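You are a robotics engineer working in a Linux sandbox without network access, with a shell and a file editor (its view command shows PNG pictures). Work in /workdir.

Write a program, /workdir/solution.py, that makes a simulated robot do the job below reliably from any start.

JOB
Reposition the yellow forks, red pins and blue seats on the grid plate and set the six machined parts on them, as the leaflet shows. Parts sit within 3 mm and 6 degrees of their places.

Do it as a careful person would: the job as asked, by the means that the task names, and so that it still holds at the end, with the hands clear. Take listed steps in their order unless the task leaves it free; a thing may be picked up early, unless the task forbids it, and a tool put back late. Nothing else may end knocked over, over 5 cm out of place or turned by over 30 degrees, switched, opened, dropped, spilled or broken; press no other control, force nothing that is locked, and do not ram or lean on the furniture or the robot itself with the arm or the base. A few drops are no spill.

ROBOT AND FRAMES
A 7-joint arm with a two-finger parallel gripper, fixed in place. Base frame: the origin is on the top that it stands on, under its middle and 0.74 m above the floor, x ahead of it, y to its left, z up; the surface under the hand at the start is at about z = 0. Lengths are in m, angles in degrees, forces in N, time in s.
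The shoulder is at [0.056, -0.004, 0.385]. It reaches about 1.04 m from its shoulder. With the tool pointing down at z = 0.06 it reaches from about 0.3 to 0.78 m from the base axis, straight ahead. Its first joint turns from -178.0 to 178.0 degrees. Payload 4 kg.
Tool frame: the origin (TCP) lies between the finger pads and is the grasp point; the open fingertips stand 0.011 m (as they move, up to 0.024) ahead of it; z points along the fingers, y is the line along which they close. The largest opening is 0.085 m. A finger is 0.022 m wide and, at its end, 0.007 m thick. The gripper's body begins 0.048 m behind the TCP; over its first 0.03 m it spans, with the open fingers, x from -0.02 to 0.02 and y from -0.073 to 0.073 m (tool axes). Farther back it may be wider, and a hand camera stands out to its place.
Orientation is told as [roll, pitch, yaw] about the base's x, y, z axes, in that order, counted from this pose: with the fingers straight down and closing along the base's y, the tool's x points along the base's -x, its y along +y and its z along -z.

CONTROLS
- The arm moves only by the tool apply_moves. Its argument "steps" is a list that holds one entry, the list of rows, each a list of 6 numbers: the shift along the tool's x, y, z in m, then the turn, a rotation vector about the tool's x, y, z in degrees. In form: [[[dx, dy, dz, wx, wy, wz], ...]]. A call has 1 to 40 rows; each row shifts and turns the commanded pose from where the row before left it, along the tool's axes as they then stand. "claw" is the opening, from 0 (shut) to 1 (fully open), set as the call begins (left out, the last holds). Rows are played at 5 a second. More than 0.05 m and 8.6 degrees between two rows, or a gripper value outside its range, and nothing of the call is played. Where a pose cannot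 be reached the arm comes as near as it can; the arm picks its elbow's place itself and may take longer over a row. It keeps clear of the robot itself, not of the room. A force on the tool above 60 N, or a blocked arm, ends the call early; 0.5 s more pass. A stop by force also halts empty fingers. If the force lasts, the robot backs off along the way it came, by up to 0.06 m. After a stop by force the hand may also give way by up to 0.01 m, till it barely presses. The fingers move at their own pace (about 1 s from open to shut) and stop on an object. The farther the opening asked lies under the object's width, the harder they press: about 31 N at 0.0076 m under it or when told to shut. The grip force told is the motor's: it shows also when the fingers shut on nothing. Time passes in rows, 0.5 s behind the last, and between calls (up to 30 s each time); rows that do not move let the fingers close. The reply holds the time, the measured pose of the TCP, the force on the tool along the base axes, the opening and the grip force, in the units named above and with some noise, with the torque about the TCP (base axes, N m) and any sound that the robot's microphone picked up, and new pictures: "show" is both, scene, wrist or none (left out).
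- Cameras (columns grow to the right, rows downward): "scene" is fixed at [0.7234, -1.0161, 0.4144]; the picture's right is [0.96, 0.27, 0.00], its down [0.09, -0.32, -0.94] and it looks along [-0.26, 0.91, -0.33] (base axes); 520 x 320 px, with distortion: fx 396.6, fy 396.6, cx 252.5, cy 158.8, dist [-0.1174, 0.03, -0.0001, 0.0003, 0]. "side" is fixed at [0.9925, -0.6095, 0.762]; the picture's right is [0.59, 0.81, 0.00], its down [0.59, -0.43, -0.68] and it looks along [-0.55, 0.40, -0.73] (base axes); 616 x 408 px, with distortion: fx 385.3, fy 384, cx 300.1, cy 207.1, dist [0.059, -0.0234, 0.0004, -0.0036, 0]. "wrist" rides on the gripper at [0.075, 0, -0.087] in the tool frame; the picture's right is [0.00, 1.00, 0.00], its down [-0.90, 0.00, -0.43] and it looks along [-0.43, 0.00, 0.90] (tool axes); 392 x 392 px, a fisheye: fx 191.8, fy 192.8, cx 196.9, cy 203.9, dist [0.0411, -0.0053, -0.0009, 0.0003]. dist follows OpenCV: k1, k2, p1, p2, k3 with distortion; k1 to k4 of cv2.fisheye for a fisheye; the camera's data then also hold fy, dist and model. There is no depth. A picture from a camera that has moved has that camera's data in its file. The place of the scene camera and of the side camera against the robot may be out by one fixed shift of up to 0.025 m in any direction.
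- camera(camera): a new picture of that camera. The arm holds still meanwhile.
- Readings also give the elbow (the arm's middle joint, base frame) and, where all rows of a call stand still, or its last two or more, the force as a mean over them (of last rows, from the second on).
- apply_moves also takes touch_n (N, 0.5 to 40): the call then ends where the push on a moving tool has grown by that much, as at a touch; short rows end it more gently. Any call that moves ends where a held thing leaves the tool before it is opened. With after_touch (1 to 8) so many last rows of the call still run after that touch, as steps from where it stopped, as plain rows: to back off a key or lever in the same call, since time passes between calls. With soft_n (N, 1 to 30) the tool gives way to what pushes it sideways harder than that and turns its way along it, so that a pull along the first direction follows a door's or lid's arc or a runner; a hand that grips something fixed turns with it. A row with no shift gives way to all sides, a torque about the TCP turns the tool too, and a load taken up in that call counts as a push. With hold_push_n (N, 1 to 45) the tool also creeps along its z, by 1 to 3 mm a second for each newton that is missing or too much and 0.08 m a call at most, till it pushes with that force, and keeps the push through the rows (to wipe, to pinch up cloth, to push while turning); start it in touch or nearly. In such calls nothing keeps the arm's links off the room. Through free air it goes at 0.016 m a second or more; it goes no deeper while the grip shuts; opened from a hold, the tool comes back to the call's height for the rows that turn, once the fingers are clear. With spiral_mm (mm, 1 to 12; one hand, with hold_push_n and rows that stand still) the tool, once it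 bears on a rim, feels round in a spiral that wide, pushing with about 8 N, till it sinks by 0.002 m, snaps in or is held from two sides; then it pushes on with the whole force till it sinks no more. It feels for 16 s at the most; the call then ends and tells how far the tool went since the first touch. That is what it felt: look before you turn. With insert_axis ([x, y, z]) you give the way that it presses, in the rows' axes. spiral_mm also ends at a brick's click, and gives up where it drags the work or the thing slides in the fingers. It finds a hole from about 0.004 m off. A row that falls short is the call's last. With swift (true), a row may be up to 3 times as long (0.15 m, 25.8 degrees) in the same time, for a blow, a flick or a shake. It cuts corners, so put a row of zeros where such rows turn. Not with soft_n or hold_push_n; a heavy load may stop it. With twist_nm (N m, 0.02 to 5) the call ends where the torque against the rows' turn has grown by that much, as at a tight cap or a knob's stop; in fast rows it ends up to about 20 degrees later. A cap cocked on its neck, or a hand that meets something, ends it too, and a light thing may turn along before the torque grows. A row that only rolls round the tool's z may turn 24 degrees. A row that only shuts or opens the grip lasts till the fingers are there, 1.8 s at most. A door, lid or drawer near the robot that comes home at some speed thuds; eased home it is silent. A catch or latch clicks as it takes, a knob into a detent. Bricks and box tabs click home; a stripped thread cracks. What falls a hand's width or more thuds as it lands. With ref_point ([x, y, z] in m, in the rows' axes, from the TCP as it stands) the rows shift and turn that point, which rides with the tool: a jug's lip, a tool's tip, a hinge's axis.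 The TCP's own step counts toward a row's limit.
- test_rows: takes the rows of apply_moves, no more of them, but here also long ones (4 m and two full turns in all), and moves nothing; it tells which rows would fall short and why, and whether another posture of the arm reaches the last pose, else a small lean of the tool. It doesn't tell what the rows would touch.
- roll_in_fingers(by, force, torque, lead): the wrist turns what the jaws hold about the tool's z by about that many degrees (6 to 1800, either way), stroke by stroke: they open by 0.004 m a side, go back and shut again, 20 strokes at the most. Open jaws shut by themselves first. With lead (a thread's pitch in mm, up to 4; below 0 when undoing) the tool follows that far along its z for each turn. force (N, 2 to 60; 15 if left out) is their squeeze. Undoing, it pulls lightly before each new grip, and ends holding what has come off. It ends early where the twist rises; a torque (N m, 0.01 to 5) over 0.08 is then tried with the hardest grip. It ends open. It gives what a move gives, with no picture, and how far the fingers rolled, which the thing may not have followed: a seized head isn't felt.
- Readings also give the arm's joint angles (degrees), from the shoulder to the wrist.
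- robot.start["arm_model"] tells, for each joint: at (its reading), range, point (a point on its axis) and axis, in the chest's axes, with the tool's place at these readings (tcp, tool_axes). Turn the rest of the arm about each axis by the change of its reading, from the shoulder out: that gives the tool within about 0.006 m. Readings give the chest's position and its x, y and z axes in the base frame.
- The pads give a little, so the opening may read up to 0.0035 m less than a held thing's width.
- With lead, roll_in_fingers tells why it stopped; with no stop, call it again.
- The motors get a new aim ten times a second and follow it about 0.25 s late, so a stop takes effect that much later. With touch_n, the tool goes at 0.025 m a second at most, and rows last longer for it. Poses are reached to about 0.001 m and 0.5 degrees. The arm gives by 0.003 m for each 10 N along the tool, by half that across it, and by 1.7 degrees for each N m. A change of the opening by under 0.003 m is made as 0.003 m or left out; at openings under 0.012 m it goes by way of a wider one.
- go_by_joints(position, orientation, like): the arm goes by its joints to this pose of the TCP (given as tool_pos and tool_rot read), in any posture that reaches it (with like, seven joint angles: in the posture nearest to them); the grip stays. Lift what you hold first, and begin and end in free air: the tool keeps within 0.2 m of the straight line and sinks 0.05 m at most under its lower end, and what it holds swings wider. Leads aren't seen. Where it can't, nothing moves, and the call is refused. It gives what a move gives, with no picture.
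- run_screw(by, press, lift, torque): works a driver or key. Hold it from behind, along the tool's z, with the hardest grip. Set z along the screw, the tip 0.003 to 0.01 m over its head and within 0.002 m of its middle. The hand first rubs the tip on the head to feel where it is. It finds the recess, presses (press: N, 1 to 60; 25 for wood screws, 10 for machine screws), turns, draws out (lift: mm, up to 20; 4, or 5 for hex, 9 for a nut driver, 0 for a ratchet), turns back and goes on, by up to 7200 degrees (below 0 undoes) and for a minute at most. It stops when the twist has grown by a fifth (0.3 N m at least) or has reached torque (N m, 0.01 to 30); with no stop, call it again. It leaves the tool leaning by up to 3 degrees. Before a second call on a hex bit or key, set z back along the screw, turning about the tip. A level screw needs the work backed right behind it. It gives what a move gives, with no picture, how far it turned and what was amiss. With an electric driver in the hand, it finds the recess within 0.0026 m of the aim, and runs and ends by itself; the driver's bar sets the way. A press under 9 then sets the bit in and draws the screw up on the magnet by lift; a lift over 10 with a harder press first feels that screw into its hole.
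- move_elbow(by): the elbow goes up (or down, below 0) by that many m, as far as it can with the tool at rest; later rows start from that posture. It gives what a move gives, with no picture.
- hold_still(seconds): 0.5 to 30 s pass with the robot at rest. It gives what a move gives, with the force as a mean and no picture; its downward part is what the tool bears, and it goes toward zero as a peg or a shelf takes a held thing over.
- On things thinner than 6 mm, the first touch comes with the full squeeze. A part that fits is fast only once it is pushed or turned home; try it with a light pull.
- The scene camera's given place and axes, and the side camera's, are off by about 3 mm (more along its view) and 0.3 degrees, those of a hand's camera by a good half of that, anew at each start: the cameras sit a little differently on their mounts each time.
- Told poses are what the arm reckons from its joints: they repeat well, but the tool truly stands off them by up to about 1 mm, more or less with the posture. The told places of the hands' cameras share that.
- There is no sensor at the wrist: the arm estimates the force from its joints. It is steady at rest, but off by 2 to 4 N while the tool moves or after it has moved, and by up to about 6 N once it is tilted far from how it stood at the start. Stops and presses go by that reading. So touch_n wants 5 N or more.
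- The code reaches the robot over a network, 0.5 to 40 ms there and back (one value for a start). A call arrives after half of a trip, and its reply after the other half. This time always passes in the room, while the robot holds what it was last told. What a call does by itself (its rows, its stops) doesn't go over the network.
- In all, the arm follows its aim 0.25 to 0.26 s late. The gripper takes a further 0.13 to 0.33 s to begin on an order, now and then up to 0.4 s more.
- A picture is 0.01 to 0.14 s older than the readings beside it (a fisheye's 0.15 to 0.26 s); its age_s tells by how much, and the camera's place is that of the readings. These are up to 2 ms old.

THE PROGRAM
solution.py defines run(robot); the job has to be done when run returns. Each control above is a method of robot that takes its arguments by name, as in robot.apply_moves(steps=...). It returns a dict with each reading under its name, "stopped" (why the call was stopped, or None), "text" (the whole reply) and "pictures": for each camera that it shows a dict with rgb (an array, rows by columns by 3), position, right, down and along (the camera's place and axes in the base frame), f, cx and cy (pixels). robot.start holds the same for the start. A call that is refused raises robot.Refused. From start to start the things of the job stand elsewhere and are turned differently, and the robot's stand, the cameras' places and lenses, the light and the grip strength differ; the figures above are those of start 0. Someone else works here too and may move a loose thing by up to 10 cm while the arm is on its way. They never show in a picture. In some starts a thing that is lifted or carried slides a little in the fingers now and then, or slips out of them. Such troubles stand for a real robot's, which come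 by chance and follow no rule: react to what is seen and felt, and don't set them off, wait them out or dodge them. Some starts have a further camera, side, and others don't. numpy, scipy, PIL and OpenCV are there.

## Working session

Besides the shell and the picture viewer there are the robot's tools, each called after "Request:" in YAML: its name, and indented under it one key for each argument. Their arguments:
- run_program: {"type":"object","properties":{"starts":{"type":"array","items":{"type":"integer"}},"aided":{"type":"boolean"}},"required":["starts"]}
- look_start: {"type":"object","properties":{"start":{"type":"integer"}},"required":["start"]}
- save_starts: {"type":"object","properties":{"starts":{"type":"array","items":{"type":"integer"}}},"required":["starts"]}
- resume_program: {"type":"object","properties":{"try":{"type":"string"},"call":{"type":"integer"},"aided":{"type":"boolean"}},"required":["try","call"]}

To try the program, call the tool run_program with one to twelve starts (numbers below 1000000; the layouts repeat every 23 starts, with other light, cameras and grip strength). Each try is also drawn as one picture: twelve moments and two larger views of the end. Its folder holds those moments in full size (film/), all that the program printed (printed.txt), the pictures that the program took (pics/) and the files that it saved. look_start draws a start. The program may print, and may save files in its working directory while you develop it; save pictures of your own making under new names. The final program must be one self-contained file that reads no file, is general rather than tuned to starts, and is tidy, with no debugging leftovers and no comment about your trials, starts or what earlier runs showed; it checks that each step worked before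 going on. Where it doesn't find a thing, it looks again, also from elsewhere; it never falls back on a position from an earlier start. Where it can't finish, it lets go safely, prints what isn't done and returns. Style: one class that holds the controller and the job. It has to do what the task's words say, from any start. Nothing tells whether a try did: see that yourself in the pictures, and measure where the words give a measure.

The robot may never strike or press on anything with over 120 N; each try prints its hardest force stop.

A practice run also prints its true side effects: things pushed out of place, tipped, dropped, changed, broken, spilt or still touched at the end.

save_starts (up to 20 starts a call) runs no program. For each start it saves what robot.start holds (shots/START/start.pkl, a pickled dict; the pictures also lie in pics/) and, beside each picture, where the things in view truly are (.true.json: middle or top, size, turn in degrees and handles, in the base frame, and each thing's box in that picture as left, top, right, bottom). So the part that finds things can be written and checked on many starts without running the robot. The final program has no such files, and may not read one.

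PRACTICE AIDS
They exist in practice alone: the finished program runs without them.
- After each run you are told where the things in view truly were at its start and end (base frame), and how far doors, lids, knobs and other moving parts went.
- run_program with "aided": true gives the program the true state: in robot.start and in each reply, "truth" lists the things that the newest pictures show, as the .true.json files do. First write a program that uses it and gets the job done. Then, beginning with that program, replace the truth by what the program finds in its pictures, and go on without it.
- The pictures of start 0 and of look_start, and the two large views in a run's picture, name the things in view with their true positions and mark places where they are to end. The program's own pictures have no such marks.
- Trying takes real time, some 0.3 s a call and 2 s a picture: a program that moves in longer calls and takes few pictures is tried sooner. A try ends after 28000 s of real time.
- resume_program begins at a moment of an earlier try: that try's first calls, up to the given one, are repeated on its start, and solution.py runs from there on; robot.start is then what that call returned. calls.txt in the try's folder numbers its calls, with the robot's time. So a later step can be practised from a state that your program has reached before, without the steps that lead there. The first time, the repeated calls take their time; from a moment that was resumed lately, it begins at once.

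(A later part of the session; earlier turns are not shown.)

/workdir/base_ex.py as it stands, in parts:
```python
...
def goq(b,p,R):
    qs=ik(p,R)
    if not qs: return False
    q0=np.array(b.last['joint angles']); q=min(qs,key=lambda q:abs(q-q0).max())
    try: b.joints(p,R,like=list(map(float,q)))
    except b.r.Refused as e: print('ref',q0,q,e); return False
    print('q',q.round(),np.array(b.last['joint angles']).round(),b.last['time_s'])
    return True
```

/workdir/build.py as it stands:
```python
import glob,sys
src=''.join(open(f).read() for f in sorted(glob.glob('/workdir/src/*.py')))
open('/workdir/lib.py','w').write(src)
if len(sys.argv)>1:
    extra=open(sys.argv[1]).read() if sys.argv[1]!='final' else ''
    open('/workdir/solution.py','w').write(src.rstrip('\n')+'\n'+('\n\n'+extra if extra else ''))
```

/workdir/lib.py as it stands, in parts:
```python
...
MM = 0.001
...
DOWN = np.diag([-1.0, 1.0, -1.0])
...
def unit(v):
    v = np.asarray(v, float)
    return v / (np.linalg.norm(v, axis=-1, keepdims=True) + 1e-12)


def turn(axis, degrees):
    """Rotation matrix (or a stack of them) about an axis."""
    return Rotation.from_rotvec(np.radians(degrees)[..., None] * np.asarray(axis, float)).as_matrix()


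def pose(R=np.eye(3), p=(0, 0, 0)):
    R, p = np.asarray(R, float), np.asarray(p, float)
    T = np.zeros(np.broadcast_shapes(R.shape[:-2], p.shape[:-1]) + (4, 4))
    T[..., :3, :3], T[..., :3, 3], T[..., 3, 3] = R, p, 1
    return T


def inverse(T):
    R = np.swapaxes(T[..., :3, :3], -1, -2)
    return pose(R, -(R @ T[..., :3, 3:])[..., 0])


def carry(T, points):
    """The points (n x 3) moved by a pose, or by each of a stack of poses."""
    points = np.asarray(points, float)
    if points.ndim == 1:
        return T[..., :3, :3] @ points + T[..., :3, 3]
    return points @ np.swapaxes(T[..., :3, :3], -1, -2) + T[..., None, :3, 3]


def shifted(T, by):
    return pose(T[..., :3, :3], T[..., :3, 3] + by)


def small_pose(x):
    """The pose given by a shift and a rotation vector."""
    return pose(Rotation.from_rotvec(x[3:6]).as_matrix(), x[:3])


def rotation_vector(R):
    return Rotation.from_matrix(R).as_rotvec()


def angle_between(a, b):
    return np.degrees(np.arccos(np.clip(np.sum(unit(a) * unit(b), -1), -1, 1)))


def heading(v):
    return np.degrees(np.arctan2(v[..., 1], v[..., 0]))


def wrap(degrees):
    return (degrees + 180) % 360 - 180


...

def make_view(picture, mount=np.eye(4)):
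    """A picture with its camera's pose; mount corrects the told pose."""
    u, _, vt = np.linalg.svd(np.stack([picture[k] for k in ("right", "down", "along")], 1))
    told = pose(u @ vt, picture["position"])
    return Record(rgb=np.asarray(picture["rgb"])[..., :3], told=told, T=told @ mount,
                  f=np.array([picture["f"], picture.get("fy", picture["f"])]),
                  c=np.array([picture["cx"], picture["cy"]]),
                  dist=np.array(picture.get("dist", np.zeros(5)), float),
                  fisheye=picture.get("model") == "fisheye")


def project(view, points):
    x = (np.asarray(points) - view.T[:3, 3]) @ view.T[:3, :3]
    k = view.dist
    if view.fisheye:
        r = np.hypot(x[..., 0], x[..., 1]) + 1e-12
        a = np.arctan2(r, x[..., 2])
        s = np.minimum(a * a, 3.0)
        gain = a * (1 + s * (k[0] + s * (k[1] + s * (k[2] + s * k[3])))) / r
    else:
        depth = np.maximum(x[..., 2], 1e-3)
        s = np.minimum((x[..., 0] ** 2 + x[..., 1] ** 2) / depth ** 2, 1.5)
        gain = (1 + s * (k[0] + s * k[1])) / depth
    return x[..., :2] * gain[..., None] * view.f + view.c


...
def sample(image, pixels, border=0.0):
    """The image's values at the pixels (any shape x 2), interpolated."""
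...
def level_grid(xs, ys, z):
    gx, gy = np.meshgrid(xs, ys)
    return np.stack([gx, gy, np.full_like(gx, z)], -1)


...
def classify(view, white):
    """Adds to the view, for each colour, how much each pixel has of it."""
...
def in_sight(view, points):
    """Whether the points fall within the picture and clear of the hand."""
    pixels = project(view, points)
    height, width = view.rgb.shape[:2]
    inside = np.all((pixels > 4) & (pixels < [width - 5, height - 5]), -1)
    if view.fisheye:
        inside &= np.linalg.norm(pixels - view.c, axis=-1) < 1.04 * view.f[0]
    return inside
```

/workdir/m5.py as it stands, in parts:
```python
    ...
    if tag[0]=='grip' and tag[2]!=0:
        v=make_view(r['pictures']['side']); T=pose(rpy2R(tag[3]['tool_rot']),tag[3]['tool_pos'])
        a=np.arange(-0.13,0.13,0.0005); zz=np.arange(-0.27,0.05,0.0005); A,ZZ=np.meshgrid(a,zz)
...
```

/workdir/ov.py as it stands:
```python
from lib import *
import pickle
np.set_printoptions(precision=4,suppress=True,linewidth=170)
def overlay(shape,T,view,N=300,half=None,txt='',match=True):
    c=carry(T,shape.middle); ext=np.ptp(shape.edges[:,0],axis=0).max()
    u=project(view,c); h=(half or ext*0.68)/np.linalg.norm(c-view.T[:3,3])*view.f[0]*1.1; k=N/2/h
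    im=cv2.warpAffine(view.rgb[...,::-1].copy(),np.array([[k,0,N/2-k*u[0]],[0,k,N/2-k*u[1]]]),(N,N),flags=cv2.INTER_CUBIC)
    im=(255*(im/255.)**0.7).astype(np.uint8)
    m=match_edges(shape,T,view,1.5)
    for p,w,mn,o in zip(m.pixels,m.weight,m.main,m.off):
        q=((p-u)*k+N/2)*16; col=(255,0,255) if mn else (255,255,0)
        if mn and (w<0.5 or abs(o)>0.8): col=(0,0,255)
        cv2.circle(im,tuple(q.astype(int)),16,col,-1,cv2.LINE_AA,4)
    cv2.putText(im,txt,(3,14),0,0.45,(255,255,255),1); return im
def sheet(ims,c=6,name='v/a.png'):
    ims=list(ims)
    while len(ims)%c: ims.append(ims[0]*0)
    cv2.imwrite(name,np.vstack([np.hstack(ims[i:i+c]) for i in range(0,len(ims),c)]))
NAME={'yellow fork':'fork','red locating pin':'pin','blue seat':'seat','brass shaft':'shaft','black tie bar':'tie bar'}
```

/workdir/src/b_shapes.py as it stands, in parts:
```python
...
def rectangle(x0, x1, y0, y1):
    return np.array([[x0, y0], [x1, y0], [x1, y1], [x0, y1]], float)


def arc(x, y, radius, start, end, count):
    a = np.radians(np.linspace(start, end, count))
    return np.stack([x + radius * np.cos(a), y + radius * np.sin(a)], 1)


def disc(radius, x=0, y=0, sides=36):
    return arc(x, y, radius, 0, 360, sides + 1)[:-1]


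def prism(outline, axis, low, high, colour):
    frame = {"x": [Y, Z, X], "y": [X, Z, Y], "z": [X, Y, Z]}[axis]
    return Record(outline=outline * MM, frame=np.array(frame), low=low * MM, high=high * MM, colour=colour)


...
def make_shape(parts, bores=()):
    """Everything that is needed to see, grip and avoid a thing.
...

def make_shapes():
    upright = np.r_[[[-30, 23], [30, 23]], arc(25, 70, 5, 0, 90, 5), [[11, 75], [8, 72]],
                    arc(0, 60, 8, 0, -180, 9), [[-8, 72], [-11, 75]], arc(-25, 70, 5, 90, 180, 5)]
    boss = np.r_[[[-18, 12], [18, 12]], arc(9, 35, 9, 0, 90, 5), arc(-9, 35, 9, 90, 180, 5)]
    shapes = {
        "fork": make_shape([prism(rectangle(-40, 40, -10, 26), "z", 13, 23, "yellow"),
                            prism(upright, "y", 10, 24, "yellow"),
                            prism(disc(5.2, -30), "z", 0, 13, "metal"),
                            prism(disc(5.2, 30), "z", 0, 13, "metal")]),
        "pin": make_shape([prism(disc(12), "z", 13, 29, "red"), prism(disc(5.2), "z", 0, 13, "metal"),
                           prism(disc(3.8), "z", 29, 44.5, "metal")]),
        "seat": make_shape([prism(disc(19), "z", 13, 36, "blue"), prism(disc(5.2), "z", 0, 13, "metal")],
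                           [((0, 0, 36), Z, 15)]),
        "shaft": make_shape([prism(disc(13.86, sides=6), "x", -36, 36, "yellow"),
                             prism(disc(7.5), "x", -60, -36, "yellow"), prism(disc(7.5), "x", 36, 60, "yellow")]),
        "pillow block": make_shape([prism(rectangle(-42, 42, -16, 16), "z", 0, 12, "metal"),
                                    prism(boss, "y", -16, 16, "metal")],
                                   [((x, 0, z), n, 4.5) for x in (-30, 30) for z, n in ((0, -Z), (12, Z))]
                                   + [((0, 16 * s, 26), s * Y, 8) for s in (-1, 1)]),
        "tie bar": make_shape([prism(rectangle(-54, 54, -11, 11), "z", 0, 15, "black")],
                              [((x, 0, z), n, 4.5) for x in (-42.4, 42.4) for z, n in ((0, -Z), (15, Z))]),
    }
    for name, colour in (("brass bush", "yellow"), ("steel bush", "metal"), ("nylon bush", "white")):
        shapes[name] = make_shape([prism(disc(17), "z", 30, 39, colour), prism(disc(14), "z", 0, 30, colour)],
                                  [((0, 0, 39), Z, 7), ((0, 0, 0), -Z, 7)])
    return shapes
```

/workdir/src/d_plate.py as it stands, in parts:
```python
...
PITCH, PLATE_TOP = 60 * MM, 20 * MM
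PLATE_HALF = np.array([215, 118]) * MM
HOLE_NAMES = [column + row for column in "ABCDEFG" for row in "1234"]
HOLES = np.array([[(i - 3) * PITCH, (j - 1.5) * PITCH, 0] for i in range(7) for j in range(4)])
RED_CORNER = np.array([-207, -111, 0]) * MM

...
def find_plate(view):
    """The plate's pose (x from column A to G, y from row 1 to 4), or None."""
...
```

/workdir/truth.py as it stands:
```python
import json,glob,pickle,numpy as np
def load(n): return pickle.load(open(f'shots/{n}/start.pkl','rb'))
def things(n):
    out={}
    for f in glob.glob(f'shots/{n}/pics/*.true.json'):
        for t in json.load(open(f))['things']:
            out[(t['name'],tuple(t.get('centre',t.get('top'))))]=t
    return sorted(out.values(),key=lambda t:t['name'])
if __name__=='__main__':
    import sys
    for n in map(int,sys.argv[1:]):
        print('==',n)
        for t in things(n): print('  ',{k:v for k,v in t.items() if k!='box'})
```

View /workdir/v/b.png

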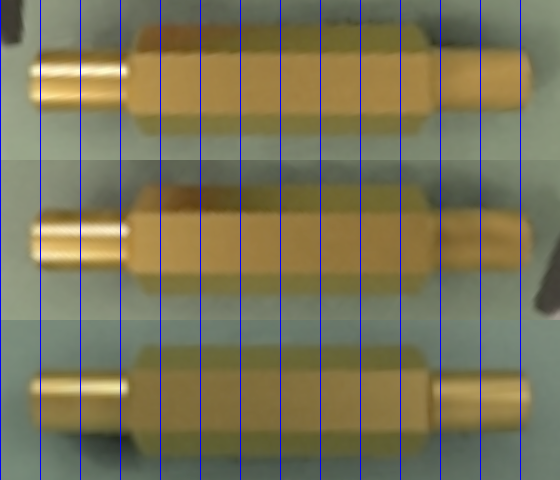

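```bash
cd /workdir; python3 - <<'E'
import re
s=open('src/b_shapes.py').read()
a=s.index('def make_shapes')
s=s[:a]+'''def make_shapes():
    upright = np.r_[[[-34, 23], [34, 23]], arc(27.5, 68.5, 6.5, 0, 90, 5), [[12.5, 75], [9, 71.5]],
                    arc(0, 60, 9, 0, -180, 9), [[-9, 71.5], [-12.5, 75]], arc(-27.5, 68.5, 6.5, 90, 180, 5)]
    boss = np.r_[[[-19, 10], [19, 10]], arc(9.5, 34.5, 9.5, 0, 90, 5), arc(-9.5, 34.5, 9.5, 90, 180, 5)]
    shapes = {
        "fork": make_shape([prism(rectangle(-40, 40, -11.8, 24), "z", 13, 22.8, "yellow"),
                            prism(upright, "y", 10.3, 24, "yellow"),
                            prism(disc(4.7, -30, sides=16), "z", 0.5, 13, "metal"),
                            prism(disc(4.7, 30, sides=16), "z", 0.5, 13, "metal")],
                           [((x, 0, 22.8), Z, 3.75) for x in (-30, 30)]),
        "pin": make_shape([prism(disc(11.85), "z", 13, 28.2, "red"), prism(disc(4.9, sides=16), "z", 0.3, 13, "metal"),
                           prism(disc(3.8, sides=16), "z", 28.2, 43, "metal"),
                           prism(disc(2, sides=8), "z", 43, 46.5, "metal")]),
        "seat": make_shape([prism(disc(18.9), "z", 12.7, 35.4, "blue"), prism(disc(5.1, sides=16), "z", 0.3, 12.7, "metal")],
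                           [((0, 0, 35.4), Z, 15.6)]),
        "shaft": make_shape([prism(disc(13.86, sides=6), "x", -35, 35, "yellow"),
                             prism(disc(7.75, sides=24), "x", -60, -35, "yellow"),
                             prism(disc(7.75, sides=24), "x", 35, 60, "yellow")]),
        "pillow block": make_shape([prism(rectangle(-42, 42, -16, 16), "z", 0, 10, "metal"),
                                    prism(boss, "y", -16, 16, "metal")],
                                   [((x, 0, z), n, 4.3) for x in (-30, 30) for z, n in ((0, -Z), (10, Z))]
                                   + [((0, 16 * s, 25), s * Y, 8.5) for s in (-1, 1)]),
        "tie bar": make_shape([prism(rectangle(-53.7, 53.7, -10.9, 10.9), "z", 0, 15, "black")],
                              [((x, 0, z), n, 4.5) for x in (-42.5, 42.5) for z, n in ((0, -Z), (15, Z))]),
    }
    for name, colour in (("brass bush", "yellow"), ("steel bush", "metal"), ("nylon bush", "white")):
        shapes[name] = make_shape([prism(disc(17), "z", 29.6, 38.6, colour), prism(disc(14), "z", 0, 29.6, colour)],
                                  [((0, 0, 38.6), Z, 6.9), ((0, 0, 0), -Z, 6.9)])
    return shapes


'''
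open('src/b_shapes.py','w').write(s)
E
python3 build.py; rm -f v/a.png; python3 - <<'E'
from ov import *
from truth import *
PL=pickle.load(open('plates.pkl','rb'))
ims=[]
for n,cam in ((2,'side'),(5,'side'),(8,'side'),(3,'side')):
    v=make_view(load(n)['pictures'][cam]); a=np.arange(-0.3,0.3,0.0015)
    im=sample(v.rgb,project(v,level_grid(a,-a,0.1)))[...,::-1].copy(); im=(255*(im/255.)**0.6).astype(np.uint8)
    for t in np.arange(-0.3,0.3,0.05):
        u=int(round((t+0.3)/0.0015)); c=(0,0,255) if abs(t)<1e-6 else (255,150,0); cv2.line(im,(u,0),(u,400),c); cv2.line(im,(0,u),(400,u),c)
    ims.append(im)
for n,cam in ((0,'side'),(6,'side'),(3,'side'),(10,'side')):
    v=make_view(load(n)['pictures'][cam]); a=np.arange(-0.8,0.8,0.004); G=level_grid(a,-a,-0.02)
    im=sample(v.rgb,project(v,carry(PL[n],G.reshape(-1,3)).reshape(G.shape)))[...,::-1].copy()
    for t in np.arange(-0.8,0.8,0.1):
        u=int(round((t+0.8)/0.004)); c=(0,0,255) if abs(t)<1e-6 else (255,150,0); cv2.line(im,(u,0),(u,400),c); cv2.line(im,(0,u),(400,u),c)
    ims.append(im[:400,:400])
sheet([i[:400,:400] for i in ims],4)
E
```

```text
(no output)
```

View /workdir/v/a.png

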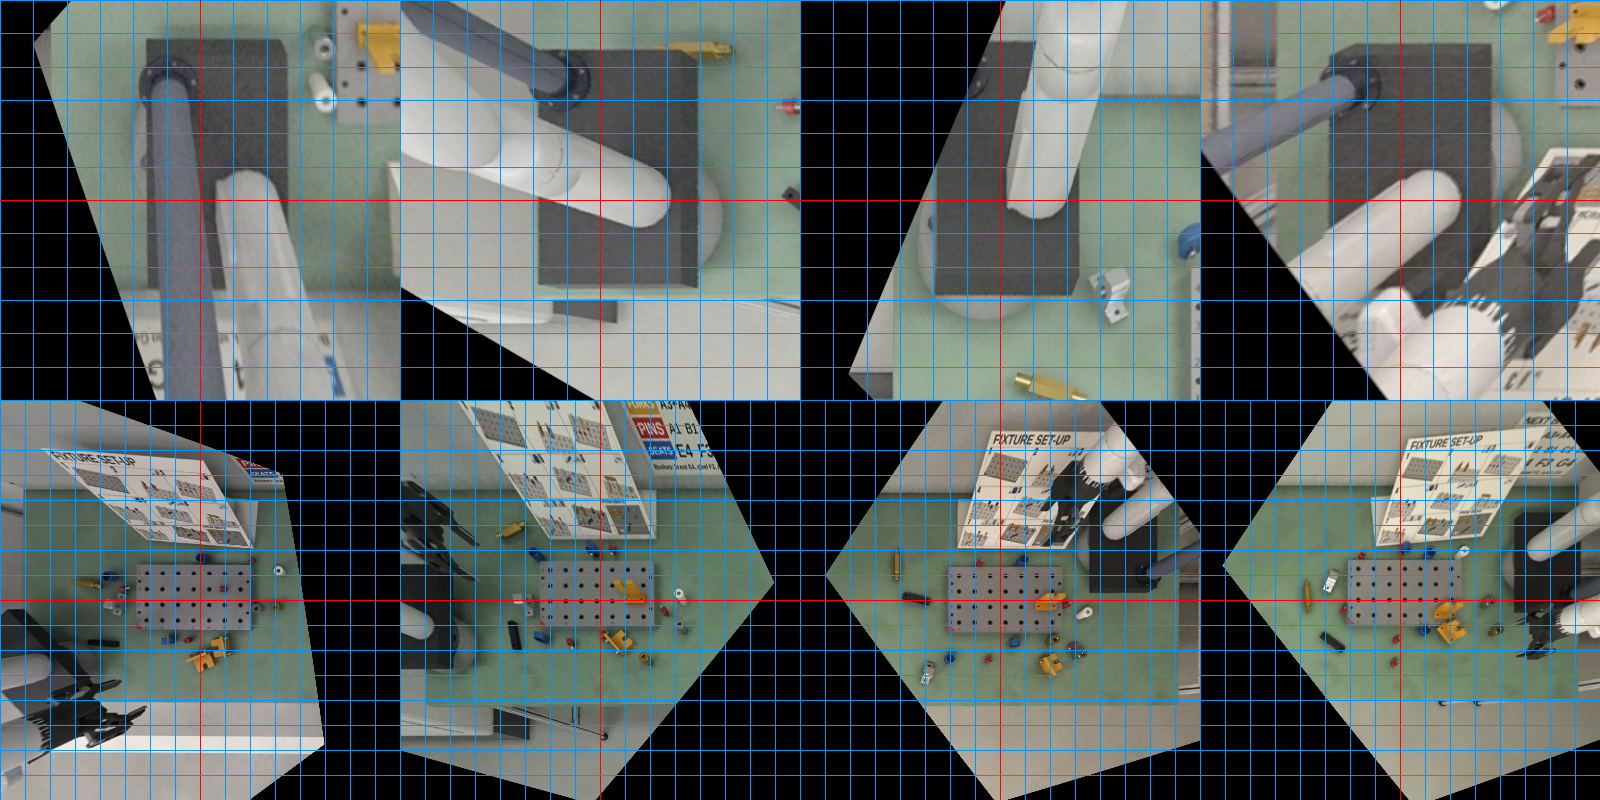

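```bash
cd /workdir
python3 - <<'E'
from ov import *
from truth import *
PL=pickle.load(open('plates.pkl','rb'))
for n in range(23):
    o=[]
    for t in things(n):
        if t['name']=='leaflet': continue
        c=np.array(t['centre']); d=np.linalg.norm(np.maximum(0,np.maximum([-0.09,-0.135]-c[:2],c[:2]-[0.125,0.235])))
        if d<0.10: o.append(f"{t['name'][-9:]} t{t['tilt']} y{t['yaw']:.0f} {c[:2]} d={d:.3f}")
        if n in PL and c[2]>0.024 and t['tilt']==0:
            q=carry(inverse(PL[n]),c); o.append(t['name'][-4:]+'@%.1f,%.1f'%(q[0]/0.06+3,q[1]/0.06+1.5))
    print(n,' | '.join(o))
E
```

```text
0 k tie bar t0 y-50 [ 0.173 -0.025] d=0.048 |  pin@5.0,2.0
1 teel bush t0 y44 [0.189 0.115] d=0.064 | fork@5.5,0.1 | fork@5.5,1.1
2 ylon bush t0 y-161 [0.203 0.093] d=0.078 | teel bush t0 y-148 [0.202 0.176] d=0.077 | fork@5.7,1.1
3 ylon bush t0 y-164 [0.098 0.271] d=0.036 | ating pin t0 y-73 [0.168 0.238] d=0.043 | fork@5.5,1.1
4 rass bush t0 y-145 [0.09 0.27] d=0.035 | ating pin t0 y144 [0.217 0.257] d=0.095 | ating pin t90 y-93 [0.175 0.166] d=0.050 | fork@5.5,-0.0
5 ass shaft t0 y1 [0.075 0.261] d=0.026
6 fork@5.5,1.1
7 fork@5.4,1.1
8 seat@4.0,2.0 | ass shaft t0 y-18 [ 0.106 -0.233] d=0.098 | low block t0 y117 [ 0.2   -0.078] d=0.075 | fork@5.5,0.1
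9 ass shaft t0 y-168 [0.218 0.256] d=0.095 | fork@5.6,0.1
10 rass bush t0 y-122 [0.149 0.268] d=0.041 | teel bush t0 y177 [0.182 0.159] d=0.057 | fork@5.5,0.1
11 fork@5.5,0.1 | fork@5.5,1.1
12 ating pin t0 y-26 [0.168 0.317] d=0.093 | fork@5.5,1.1
13 seat@0.9,1.0 | rass bush t0 y86 [0.097 0.319] d=0.084
14 rass bush t0 y47 [0.208 0.286] d=0.097 |  pin@3.0,2.0 | teel bush t0 y141 [0.143 0.208] d=0.018 | fork@5.5,0.0 | fork@5.5,1.0
15 ylon bush t0 y90 [-0.005  0.267] d=0.032 | ating pin t0 y56 [0.177 0.309] d=0.090 |  pin@5.0,2.0 | llow fork t0 y180 [0.2   0.251] d=0.077 | fork@5.5,0.1
16 
17 k tie bar t0 y-113 [0.196 0.275] d=0.081 | ass shaft t0 y-48 [0.068 0.281] d=0.046
18 low block t0 y-89 [ 0.185 -0.071] d=0.060
19 ass shaft t0 y91 [0.093 0.331] d=0.096 | fork@5.5,1.1
20 teel bush t0 y144 [0.164 0.088] d=0.039
21 fork@5.5,1.2
22 ylon bush t0 y162 [0.135 0.204] d=0.010 | teel bush t0 y113 [-0.003  0.275] d=0.040 | fork@5.9,0.0
```

```bash
cd /workdir
sed -i 's/PLATE_HALF = np.array(\[215, 118\]) \* MM/PLATE_HALF = np.array([225, 128]) * MM/; s/RED_CORNER = np.array(\[-207, -111, 0\])/RED_CORNER = np.array([-214, -119, 0])/' src/d_plate.py
cat > src/g_arm.py <<'E'
# ---------------------------------------------------------------- arm and hand

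SHOULDER = np.array([0.06, 0.0, 0.3848])
UPPER_ARM, FOREARM, WRIST_TO_TCP = 0.4208, 0.3144, 0.3095
HALF_TURN = np.diag([-1.0, -1.0, 1.0])
MAX_OPENING = 85 * MM


def forward(q):
    """Tool pose, elbow and wrist for joint angles whose third is zero."""
    swing = turn(Z, q[..., 0])
    forearm = swing @ turn(Y, q[..., 1] + q[..., 3])
    elbow = SHOULDER + UPPER_ARM * (swing @ turn(Y, q[..., 1]))[..., 2]
    wrist = elbow + FOREARM * forearm[..., 2]
    R = forearm @ turn(Z, -q[..., 4]) @ turn(Y, q[..., 5]) @ turn(Z, -q[..., 6]) @ HALF_TURN
    return pose(R, wrist + WRIST_TO_TCP * R[..., 2]), elbow, wrist


def postures(T):
    """The two elbow-up postures (n x 2 x 7) for tool poses, and how strained each is."""
    T = T.reshape(-1, 4, 4)
    w = T[:, :3, 3] - WRIST_TO_TCP * T[:, :3, 2] - SHOULDER
    cosine = (np.sum(w * w, 1) - UPPER_ARM ** 2 - FOREARM ** 2) / (2 * UPPER_ARM * FOREARM)
    bend = np.arccos(np.clip(cosine, -1, 1))
    out = np.hypot(w[:, 0], w[:, 1])
    lean = np.arctan2(out, w[:, 2]) - np.arctan2(FOREARM * np.sin(bend), UPPER_ARM + FOREARM * np.cos(bend))
    M = turn(Y, -np.degrees(lean + bend)) @ turn(Z, -heading(w)) @ T[:, :3, :3] @ HALF_TURN
    q = np.degrees(np.stack([np.arctan2(w[:, 1], w[:, 0]), lean, 0 * bend, bend, -np.arctan2(M[:, 1, 2], M[:, 0, 2]),
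                             np.arccos(np.clip(M[:, 2, 2], -1, 1)), -np.arctan2(M[:, 2, 1], -M[:, 2, 0])], 1))
    q = np.stack([q, wrap(q * [1, 1, 1, 1, 1, -1, 1] + [0, 0, 0, 0, 180, 0, 180])], 1)
    a = abs(q)
    spare = np.min([150 - a[..., 0], 120 - a[..., 1], a[..., 3] - 12, 142 - a[..., 3],
                    167 - a[..., 4], 113 - a[..., 5], 167 - a[..., 6]], 0)
    strain = np.clip(1 - spare / 15, 0, 1) + 0.8 * np.clip(1 - a[..., 5] / 22, 0, 1)
    return q, np.where((spare > 0) & (out > 0.12)[:, None], strain, np.inf)


def tip_reach(width):
    """How far the fingertips stand ahead of the TCP at an opening."""
    return 11 * MM + 0.95 * (np.sqrt(0.0571 ** 2 - (width / 2 - 0.0049) ** 2) - 0.043)


def hand_boxes(width):
    """The hand as boxes in the tool frame: two corners and a spacing for points on it."""
    w, tip = width / 2 / MM, tip_reach(width) / MM
    finger = [((-11, w, tip - 6), (11, w + 7.5, tip), 6), ((-11, w, tip - 38), (11, w + 13.5, tip - 6), 8),
              ((-19, w + 2, -50), (19, w + 32, tip - 36), 10), ((-19, 0, -100), (19, max(w + 31, 68), -48), 12)]
    mirrored = [((a[0], -b[1], a[2]), (b[0], -a[1], b[2]), s) for a, b, s in finger]
    body = [((-34, -34, -165), (34, 34, -100), 14), ((-56, -17, -127), (38, 17, -86), 14),
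            ((63, -16, -122), (97, 16, -85), 12), ((36, -46, -172), (81, 46, -136), 16)]
    return [(np.array(a) * MM, np.array(b) * MM, s * MM) for a, b, s in finger + mirrored + body]


def hand_points(width, boxes=slice(None)):
    """Points all over the hand's surface."""
    points = []
    for low, high, spacing in hand_boxes(width)[boxes]:
        axes = [np.linspace(a, b, int(np.ceil((b - a) / spacing)) + 1) for a, b in zip(low, high)]
        cells = np.stack(np.meshgrid(*axes), -1).reshape(-1, 3)
        points.append(cells[np.any(np.isclose(cells, low) | np.isclose(cells, high), 1)])
    return np.concatenate(points)


def behind_box(eye, points, low, high):
    """Whether the line from the eye to each point passes through a box."""
    way = points - eye
    way = np.where(abs(way) < 1e-9, 1e-9, way)
    a, b = (low - eye) / way, (high - eye) / way
    enter, leave = np.minimum(a, b).max(-1), np.maximum(a, b).min(-1)
    return (enter < leave) & (enter < 1) & (leave > 0)


# ---------------------------------------------------------------- the room

PLATFORM = np.array([[-0.09, -0.135, 0.068], [0.125, 0.235, 0.1]])
COLUMNS = [((0, 0), 0.115, 0.07), ((-0.05, 0.185), 0.035, 2.0), (SHOULDER[:2], 0.06, 0.45)]
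CELL, MAP_CORNER, MAP_SIZE = 2 * MM, np.array([-0.5, -1.0]), (1000, 900)
MARGINS = np.array([2, 5, 10, 24]) * MM


def stand_distance(points):
    """How far the points are from the robot's own stand."""
    gap = np.linalg.norm(np.maximum(np.maximum(PLATFORM[0] - points, points - PLATFORM[1]), 0), axis=-1)
    for middle, radius, top in COLUMNS:
        aside = np.hypot(points[..., 0] - middle[0], points[..., 1] - middle[1]) - radius
        gap = np.minimum(gap, np.maximum(aside, points[..., 2] - top))
    return gap


def map_cells(points):
    cells = ((points[..., :2] - MAP_CORNER) / CELL + 0.5).astype(np.int32)
    return np.clip(cells[..., 1], 0, MAP_SIZE[0] - 1), np.clip(cells[..., 0], 0, MAP_SIZE[1] - 1)


def map_grid(z=0.0):
    return level_grid(*[MAP_CORNER[k] + CELL * np.arange(MAP_SIZE[1 - k]) for k in (0, 1)], z)


def widened(heights, by):
    if by > 6 * CELL:
        coarse = cv2.dilate(heights, np.ones((4, 4), np.uint8), anchor=(0, 0))[::4, ::4]
        return np.kron(widened(coarse, by / 4) if by <= 24 * CELL else widened(widened(coarse, by / 8), by / 8),
                       np.ones((4, 4), np.float32))
    return cv2.dilate(heights, cv2.getStructuringElement(cv2.MORPH_ELLIPSE, (2 * round(by / CELL) + 1,) * 2))


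def make_room(floor, walls, solids):
    """Height maps of all that is in the way, with growing margins round it."""
    tops = walls.copy()
    for points in solids:
        np.maximum.at(tops, map_cells(points), points[:, 2].astype(np.float32))
    tops[tops <= 0] = -1
    layers = [np.maximum(widened(floor, min(m, 4 * MM)) + 1.3 * MM, widened(tops, m) + m) for m in MARGINS[:3]]
    both = np.maximum(tops, floor)
    return Record(tops=both, layers=np.stack(layers, -1).astype(np.float32),
                  transit=widened(both, MARGINS[3]) + MARGINS[3], arm=widened(both, 0.056) + 0.05)


def crowding(room, points):
    """How tightly sets of points (n x m x 3) pass what is in the way: 0 if freely, inf if not at all."""
    under = (room.layers[map_cells(points)] > points[..., 2:]).any(1)
    cost = np.where(under[:, 0], np.inf, under[:, 1] * 1.5 + under[:, 2] * 0.5)
    near = np.isfinite(cost) & (points[..., 0].min(1) < PLATFORM[1, 0] + 0.03)
    gap = stand_distance(points[near]).min(1, initial=1)
    cost[near] += np.where(gap < 5 * MM, np.inf, 2 * np.clip(1 - gap / 0.025, 0, 1))
    return cost


def arm_clear(room, q):
    """Whether the arm's links, in each posture, keep off the room and the stand."""
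    T, elbow, wrist = forward(q)
    flange = carry(T, [0, 0, -0.19])
    points = np.concatenate([np.linspace(a, b, 5, axis=-2) for a, b in ((elbow, wrist), (wrist, flange))], -2)
    return ((room.arm[map_cells(points)] < points[..., 2]) & (stand_distance(points) > 0.06)).all(-1)


def way_clear(room, qa, qb, points):
    """Whether the hand's points and the arm pass freely as the joints go from qa to qb."""
    q = np.linspace(qa, qb, 2 + int(abs(qb - qa).max() / 2.5))
    at = carry(forward(q)[0], points)
    return bool(np.all(room.transit[map_cells(at)] < at[..., 2]) and stand_distance(at).min() > 0.02
                and arm_clear(room, q).all())


E
python3 - <<'E'
s=open('/workdir/src/e_fit.py').read()
s=s.replace('''    if view.fisheye:
        inside &= np.linalg.norm(pixels - view.c, axis=-1) < 1.04 * view.f[0]
    return inside
''','''    if view.fisheye:
        inside &= np.linalg.norm(pixels - view.c, axis=-1) < 1.04 * view.f[0]
    eye = view.T[:3, 3]
    inside &= ~behind_box(eye, points, *PLATFORM)
    if view.tool is not None:
        to_tool = inverse(view.tool)
        eye, points = carry(to_tool, eye), (points - view.tool[:3, 3]) @ view.tool[:3, :3]
        for low, high, _ in hand_boxes(view.opening + 2 * MM)[:8]:
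            inside &= ~behind_box(eye, points, low - [MM, 0, 0], high + [MM, 0, MM])
    return inside
''').replace('"""Whether the points fall within the picture and clear of the hand."""','"""Whether the points fall within the picture, and neither hand nor stand hides them."""')
open('/workdir/src/e_fit.py','w').write(s)
s=open('/workdir/src/c_cam.py').read()
s=s.replace('''def make_view(picture, mount=np.eye(4)):
    """A picture with its camera's pose; mount corrects the told pose."""''','''def make_view(picture, mount=np.eye(4), tool=None, opening=0.0):
    """A picture with its camera's pose (mount corrects the told one) and the hand that it rides on."""''').replace("told=told, T=told @ mount,","told=told, T=told @ mount, tool=tool, opening=opening,")
open('/workdir/src/c_cam.py','w').write(s)
E
cat > src/k_ctl.py <<'E'
# ---------------------------------------------------------------- the robot

class Trouble(Exception):
    """A step that did not come off."""


class FixtureSetter:
    """The controller and the job."""

    def __init__(self, robot):
        self.robot = robot
        self.reading = robot.start
        self.shapes = make_shapes()
        self.mount = np.eye(4)
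        self.white = np.ones(3)
        self.plate = None
        self.floor = np.zeros(MAP_SIZE, np.float32)
        self.walls = np.zeros(MAP_SIZE, np.float32)
        self.bench = None
        self.things = []
        self.held = None
        self.grasp = None
        self.views = []

    # -- moving

    @property
    def tool(self):
        R = Rotation.from_euler("xyz", self.reading["tool_rot"], degrees=True).as_matrix() @ DOWN
        return pose(R, self.reading["tool_pos"])

    @property
    def opening(self):
        return self.reading["gripper_width"]

    def glide(self, goals, step=0.04, rest=0, **options):
        """Moves straight through the poses.  Tells whether it got to the end unstopped."""
        rows, T = [], self.tool
        for goal in goals:
            shift, spin = goal[:3, 3] - T[:3, 3], rotation_vector(T[:3, :3].T @ goal[:3, :3])
            count = int(max(np.linalg.norm(shift) / step, np.degrees(np.linalg.norm(spin)) / 8)) + 1
            for k in range(count):
                R = T[:3, :3] @ Rotation.from_rotvec(spin * k / count).as_matrix()
                rows.append(np.r_[R.T @ shift / count, np.degrees(spin) / count].tolist())
            T = goal
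        rows += [[0.0] * 6] * rest
        for k in range(0, len(rows), 40):
            self.reading = self.robot.apply_moves(steps=[rows[k:k + 40]], **options)
            if self.reading["stopped"]:
                return False
        return True

    def open_to(self, width):
        self.glide([], rest=1, claw=float(np.clip(width / MAX_OPENING, 0, 1)))

    def room(self, without=(), extra=()):
        solids = [carry(t.T, t.shape.solid) for t in self.things if t is not self.held
                  and not any(t is other for other in without)]
        return make_room(self.floor, self.walls, solids + list(extra))

    def load_points(self):
        """Points on the hand and on what it holds, in the tool frame."""
        points = hand_points(self.opening)[::2]
        return points if self.held is None else np.r_[points, carry(self.grasp, self.held.shape.skin)]

    def posture(self):
        """The present posture, as it would be with the elbow straight up."""
        both = postures(self.tool)[0][0]
        return both[np.argmin(abs(both - self.reading["joint angles"]).sum(1))]

    def route(self, goal):
        """Postures that lead from above the tool's place to above the goal, clear of everything."""
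        room, points, now = self.room(), self.load_points(), self.posture()
        lifts = np.array([0, 0.025, 0.05, 0.08, 0.12, 0.16, 0.21, 0.27, 0.34])
        ends = []
        for T in (self.tool, goal):
            q, strain = postures(shifted(T, lifts[:, None] * Z))
            ends.append([(lifts[k], q[k, w], strain[0, w]) for k in range(len(lifts)) for w in (0, 1)
                         if (np.isfinite(strain[k, w]) or k == 0 and T is not goal)
                         and abs(q[k, w] - q[0, w]).max() < 100 and way_clear(room, q[k, w], q[k, w], points)])
        starts = [(lift, q) for lift, q, _ in ends[0] if abs(q - now).max() < 100]
        pairs = [(abs(b - a).max() / 60 + (la + lb) * 5 + strain, a, b)
                 for la, a in starts for lb, b, strain in ends[1] if np.isfinite(strain)]
        pairs.sort(key=lambda p: p[0])
        for _, a, b in pairs[:40]:
            if way_clear(room, a, b, points):
                return [a, b]
        for (_, a, b), swing in itertools.product(pairs[:20], (0, -25, 25, -50, 50)):
            via = np.array([(a[0] + b[0]) / 2 + swing, 20, 0, 85, *(a[4:] + b[4:]) / 2])
            if way_clear(room, a, via, points) and way_clear(room, via, b, points):
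                return [a, via, b]
        raise Trouble("no clear way for the arm")

    def go_by_joints(self, q):
        T = forward(q)[0]
        angles = Rotation.from_matrix(T[:3, :3] @ DOWN).as_euler("xyz", degrees=True)
        self.reading = self.robot.go_by_joints(position=T[:3, 3].tolist(), orientation=angles.tolist(), like=q.tolist())

    def swing(self, qa, qb, splits=2):
        """Goes by the joints from one posture to another, in halves if the robot finds it too far."""
        try:
            self.go_by_joints(qb)
        except self.robot.Refused:
            if not splits:
                raise Trouble("the arm refused a move") from None
            self.swing(qa, (qa + qb) / 2, splits - 1)
            self.swing((qa + qb) / 2, qb, splits - 1)

    def travel(self, goal, **options):
        """Rises, goes over to above the goal and comes straight down to it."""
        stops = self.route(goal)
        path = np.concatenate([np.linspace(a, b, 60) for a, b in zip(stops, stops[1:])])
        poses = forward(path)[0]
        tame = np.all(np.isfinite(postures(poses)[1]).any(1)) and abs(path[:, 5]).min() > 14
        if tame and abs(self.posture() - self.reading["joint angles"]).max() < 20:
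            gone = np.cumsum(np.maximum(np.linalg.norm(np.diff(poses[:, :3, 3], axis=0), axis=1) / 0.038,
                                        abs(np.diff(path, axis=0)).sum(1) / 22))
            marks = np.searchsorted(gone, np.linspace(0, gone[-1], int(gone[-1] / 2) + 2)[1:-1])
            self.glide([poses[0], *poses[marks + 1], poses[-1], goal], rest=1, **options)
        else:
            self.glide([poses[0]], **options)
            for a, b in zip(stops, stops[1:]):
                self.swing(a, b)
            self.glide([goal], rest=1)
        if not self.is_at(goal, 8 * MM, 3):
            raise Trouble("the arm did not get where it should")

    def is_at(self, goal, distance, degrees):
        off = inverse(goal) @ self.tool
        return np.linalg.norm(off[:3, 3]) < distance and np.degrees(np.linalg.norm(rotation_vector(off[:3, :3]))) < degrees

    # -- looking

    def picture(self):
        shot = self.robot.camera(camera="wrist")["pictures"]["wrist"]
        view = make_view(shot, self.mount, self.tool, self.opening)
        classify(view, self.white)
        self.views.append(view)
        return view

    def look_at(self, target, distance, side=None, unlike=()):
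        """Takes a picture of a point, from as straight above as is handy.

        side is the heading that the camera should have; unlike are views that
        this one should differ from.
        """
        slants = [(0, 0)] + [(lean, way) for lean in (18, 34, 48) for way in range(0, 360, 30)]
        rays_ = np.array([turn(Z, way) @ turn(Y, lean) @ turn(Z, spin) @ DOWN
                          for lean, way in slants for spin in range(0, 360, 30)])
        camera = (inverse(self.views[0].tool) @ self.views[0].told)[:3, 3]
        eyes = target - rays_[:, :, 2] * distance
        R = rays_ @ turn(Y, 8)
        goals = pose(R, eyes - R @ camera)
        q, strain = postures(goals)
        room = self.room()
        cost = strain + abs(q - self.posture()).max(2) / 90 + np.where(arm_clear(room, q), 0, np.inf)
        cost = cost.min(1) + (angle_between(rays_[:, :, 2], -Z) / 25) ** 2
        if side is not None:
            cost += (wrap(heading(R[:, :, 0]) - side) / 50) ** 2
        for view in unlike:
            cost += 6 * np.clip(1 - angle_between(view.T[:3, 3] - target, eyes - target) / 30, 0, 1)
        sight = np.linspace(eyes, target + 0.05 * Z, 30, axis=1)
        cost += 5 * ((room.tops[map_cells(sight)] > sight[..., 2]) | (stand_distance(sight) <= 0)).any(1)
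        points = self.load_points()
        usable = [k for k in np.argsort(cost)[:150] if np.isfinite(cost[k])]
        at = carry(goals[usable], points)
        clear = (room.transit[map_cells(at)] < at[..., 2]).all(1) & (stand_distance(at).min(1, initial=1) > 0.02)
        for k in np.array(usable, int)[clear][:3]:
            try:
                self.travel(goals[k])
                return self.picture()
            except Trouble:
                continue
        return None

    def find_the_plate(self):
        """Finds the plate and, from it, where the bench ends."""
        pictures = self.robot.start["pictures"]
        self.views.append(make_view(pictures["wrist"], self.mount, self.tool, self.opening))
        plates = (find_plate(make_view(pictures[name])) for name in ("wrist", "side", "scene") if name in pictures)
        self.plate = next((T for T in plates if T is not None), None)
        self.walls[:] = 0.23
        for way, side in itertools.product((0, 25, -25), (90, 0)):
            if self.plate is None:
                view = self.look_at(turn(Z, way) @ [0.5, 0, 0], 0.48, side)
                self.plate = view and find_plate(view)
        if self.plate is None:
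            raise Trouble("the plate was not found")
        self.set_plate(self.plate)
        local = carry(inverse(self.plate), map_grid().reshape(-1, 3)).reshape(*MAP_SIZE, 3)
        behind = local[..., 1] - PLATE_HALF[1]
        self.walls = np.select([behind > 0.27, behind > 0.05], [1.0, np.minimum(0.09 + 2 * (behind - 0.05), 0.28)],
                               0.09).astype(np.float32)

    def set_plate(self, plate):
        self.plate = plate
        local = (map_grid() - plate[:3, 3]) @ plate[:3, :3]
        self.floor = (np.all(abs(local[..., :2]) < PLATE_HALF, -1) * PLATE_TOP).astype(np.float32)

    def survey(self):
        """Pictures the whole bench from above."""
        spots = [(0, 0.03, 0), (0.33, 0.08, -90), (0.33, -0.2, -90), (0, -0.22, -90), (-0.33, -0.2, 90),
                 (-0.33, 0.08, 90), (0, 0.05, 180)]
        views = []
        for x, y, side in spots:
            target = carry(self.plate, [x, y, -PLATE_TOP])
            while stand_distance(target + 0.08 * Z) < 0.06:
                target[:2] += unit(target[:2] - PLATFORM.mean(0)[:2]) * 0.01
            views.append(self.look_at(target, 0.33, heading(self.plate[:3, 0]) + side))
        return [view for view in views if view is not None]

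E
cat > x_survey.py <<'E'
def run(robot):
    import pickle,time
    t0=time.time()
    j=FixtureSetter(robot)
    j.find_the_plate(); print('plate',j.plate[:2,3],len(j.views),j.reading['time_s'])
    vs=j.survey(); print(len(vs),j.reading['time_s'],time.time()-t0)
    pickle.dump((j.plate,[{k:v for k,v in vars(w).items() if k not in('maps','image')} for w in vs]),open('survey.pkl','wb'))
E
python3 build.py x_survey.py; cat > fake.py <<'E'
# kinematic stand-in for the robot: no physics, no new pictures
from lib import *
from truth import load
class Fake:
    class Refused(Exception): pass
    def __init__(s,n):
        s.start=load(n); s.r=dict(s.start); s.t=0; s.calls=[]
        s.T=pose(Rotation.from_euler('xyz',s.r['tool_rot'],degrees=True).as_matrix()@DOWN,s.r['tool_pos']); s.q=np.array(s.r['joint angles'])
        s.cam=inverse(s.T)@make_view(s.start['pictures']['wrist']).told
    def rep(s):
        s.r=dict(s.r); s.r.update({'tool_pos':s.T[:3,3].tolist(),'tool_rot':Rotation.from_matrix(s.T[:3,:3]@DOWN).as_euler('xyz',degrees=True).tolist(),'joint angles':s.q.tolist(),'time_s':s.t,'stopped':None}); return s.r
    def apply_moves(s,steps,claw=None,**k):
        assert 1<=len(steps[0])<=40
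        for r in steps[0]:
            assert np.linalg.norm(r[:3])<=0.05 and np.linalg.norm(r[3:])<=8.6
            s.T=s.T@small_pose(np.r_[r[:3],np.radians(r[3:])]); q=postures(s.T)[0][0]; s.q=q[np.argmin(abs(q-s.q).sum(1))]; s.t+=0.2
        if claw is not None: s.r['gripper_width']=claw*0.085
        s.t+=0.5; s.calls.append('r%d'%len(steps[0])); return s.rep()
    def go_by_joints(s,position,orientation,like):
        q=np.array(like); d=abs(q-s.q).max(); s.t+=1+d/22; s.q=q; s.T=forward(q)[0]; s.calls.append('J%d'%d); return s.rep()
    def camera(s,camera):
        p=dict(s.start['pictures']['wrist']); T=s.T@s.cam; p.update(position=T[:3,3],right=T[:3,0],down=T[:3,1],along=T[:3,2]); s.calls.append('|'); return {'pictures':{'wrist':p}}
if __name__=='__main__':
    import time
    for n in range(23):
        f=Fake(n); j=FixtureSetter(f); t=time.time()
        try: j.find_the_plate(); vs=j.survey()
        except Trouble as e: print(n,e); continue
        print(n,len(vs),round(f.t),'%.1f'%(time.time()-t),' '.join(f.calls))
E
python3 fake.py
```

```text
Traceback (most recent call last):
  File "/workdir/fake.py", line 27, in <module>
    try: j.find_the_plate(); vs=j.survey()
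                                ~~~~~~~~^^
  File "/workdir/lib.py", line 879, in survey
    views.append(self.look_at(target, 0.33, heading(self.plate[:3, 0]) + side))
                 ~~~~~~~~~~~~^^^^^^^^^^^^^^^^^^^^^^^^^^^^^^^^^^^^^^^^^^^^^^^^^
  File "/workdir/lib.py", line 826, in look_at
    cost = strain + abs(q - self.posture()).max(2) / 90 + np.where(arm_clear(room, q), 0, np.inf)
                                                                   ~~~~~~~~~^^^^^^^^^
  File "/workdir/lib.py", line 657, in arm_clear
    T, elbow, wrist = forward(q)
                      ~~~~~~~^^^
  File "/workdir/lib.py", line 537, in forward
    swing = turn(Z, q[..., 0])
  File "/workdir/lib.py", line 32, in turn
    return Rotation.from_rotvec(np.radians(degrees)[..., None] * np.asarray(axis, float)).as_matrix()
           ~~~~~~~~~~~~~~~~~~~~^^^^^^^^^^^^^^^^^^^^^^^^^^^^^^^^^^^^^^^^^^^^^^^^^^^^^^^^^^
  File "scipy/spatial/transform/_rotation.pyx", line 1280, in scipy.spatial.transform._rotation.Rotation.from_rotvec
ValueError: Expected `rot_vec` to have shape (3,) or (N, 3), got (444, 2, 3)
```

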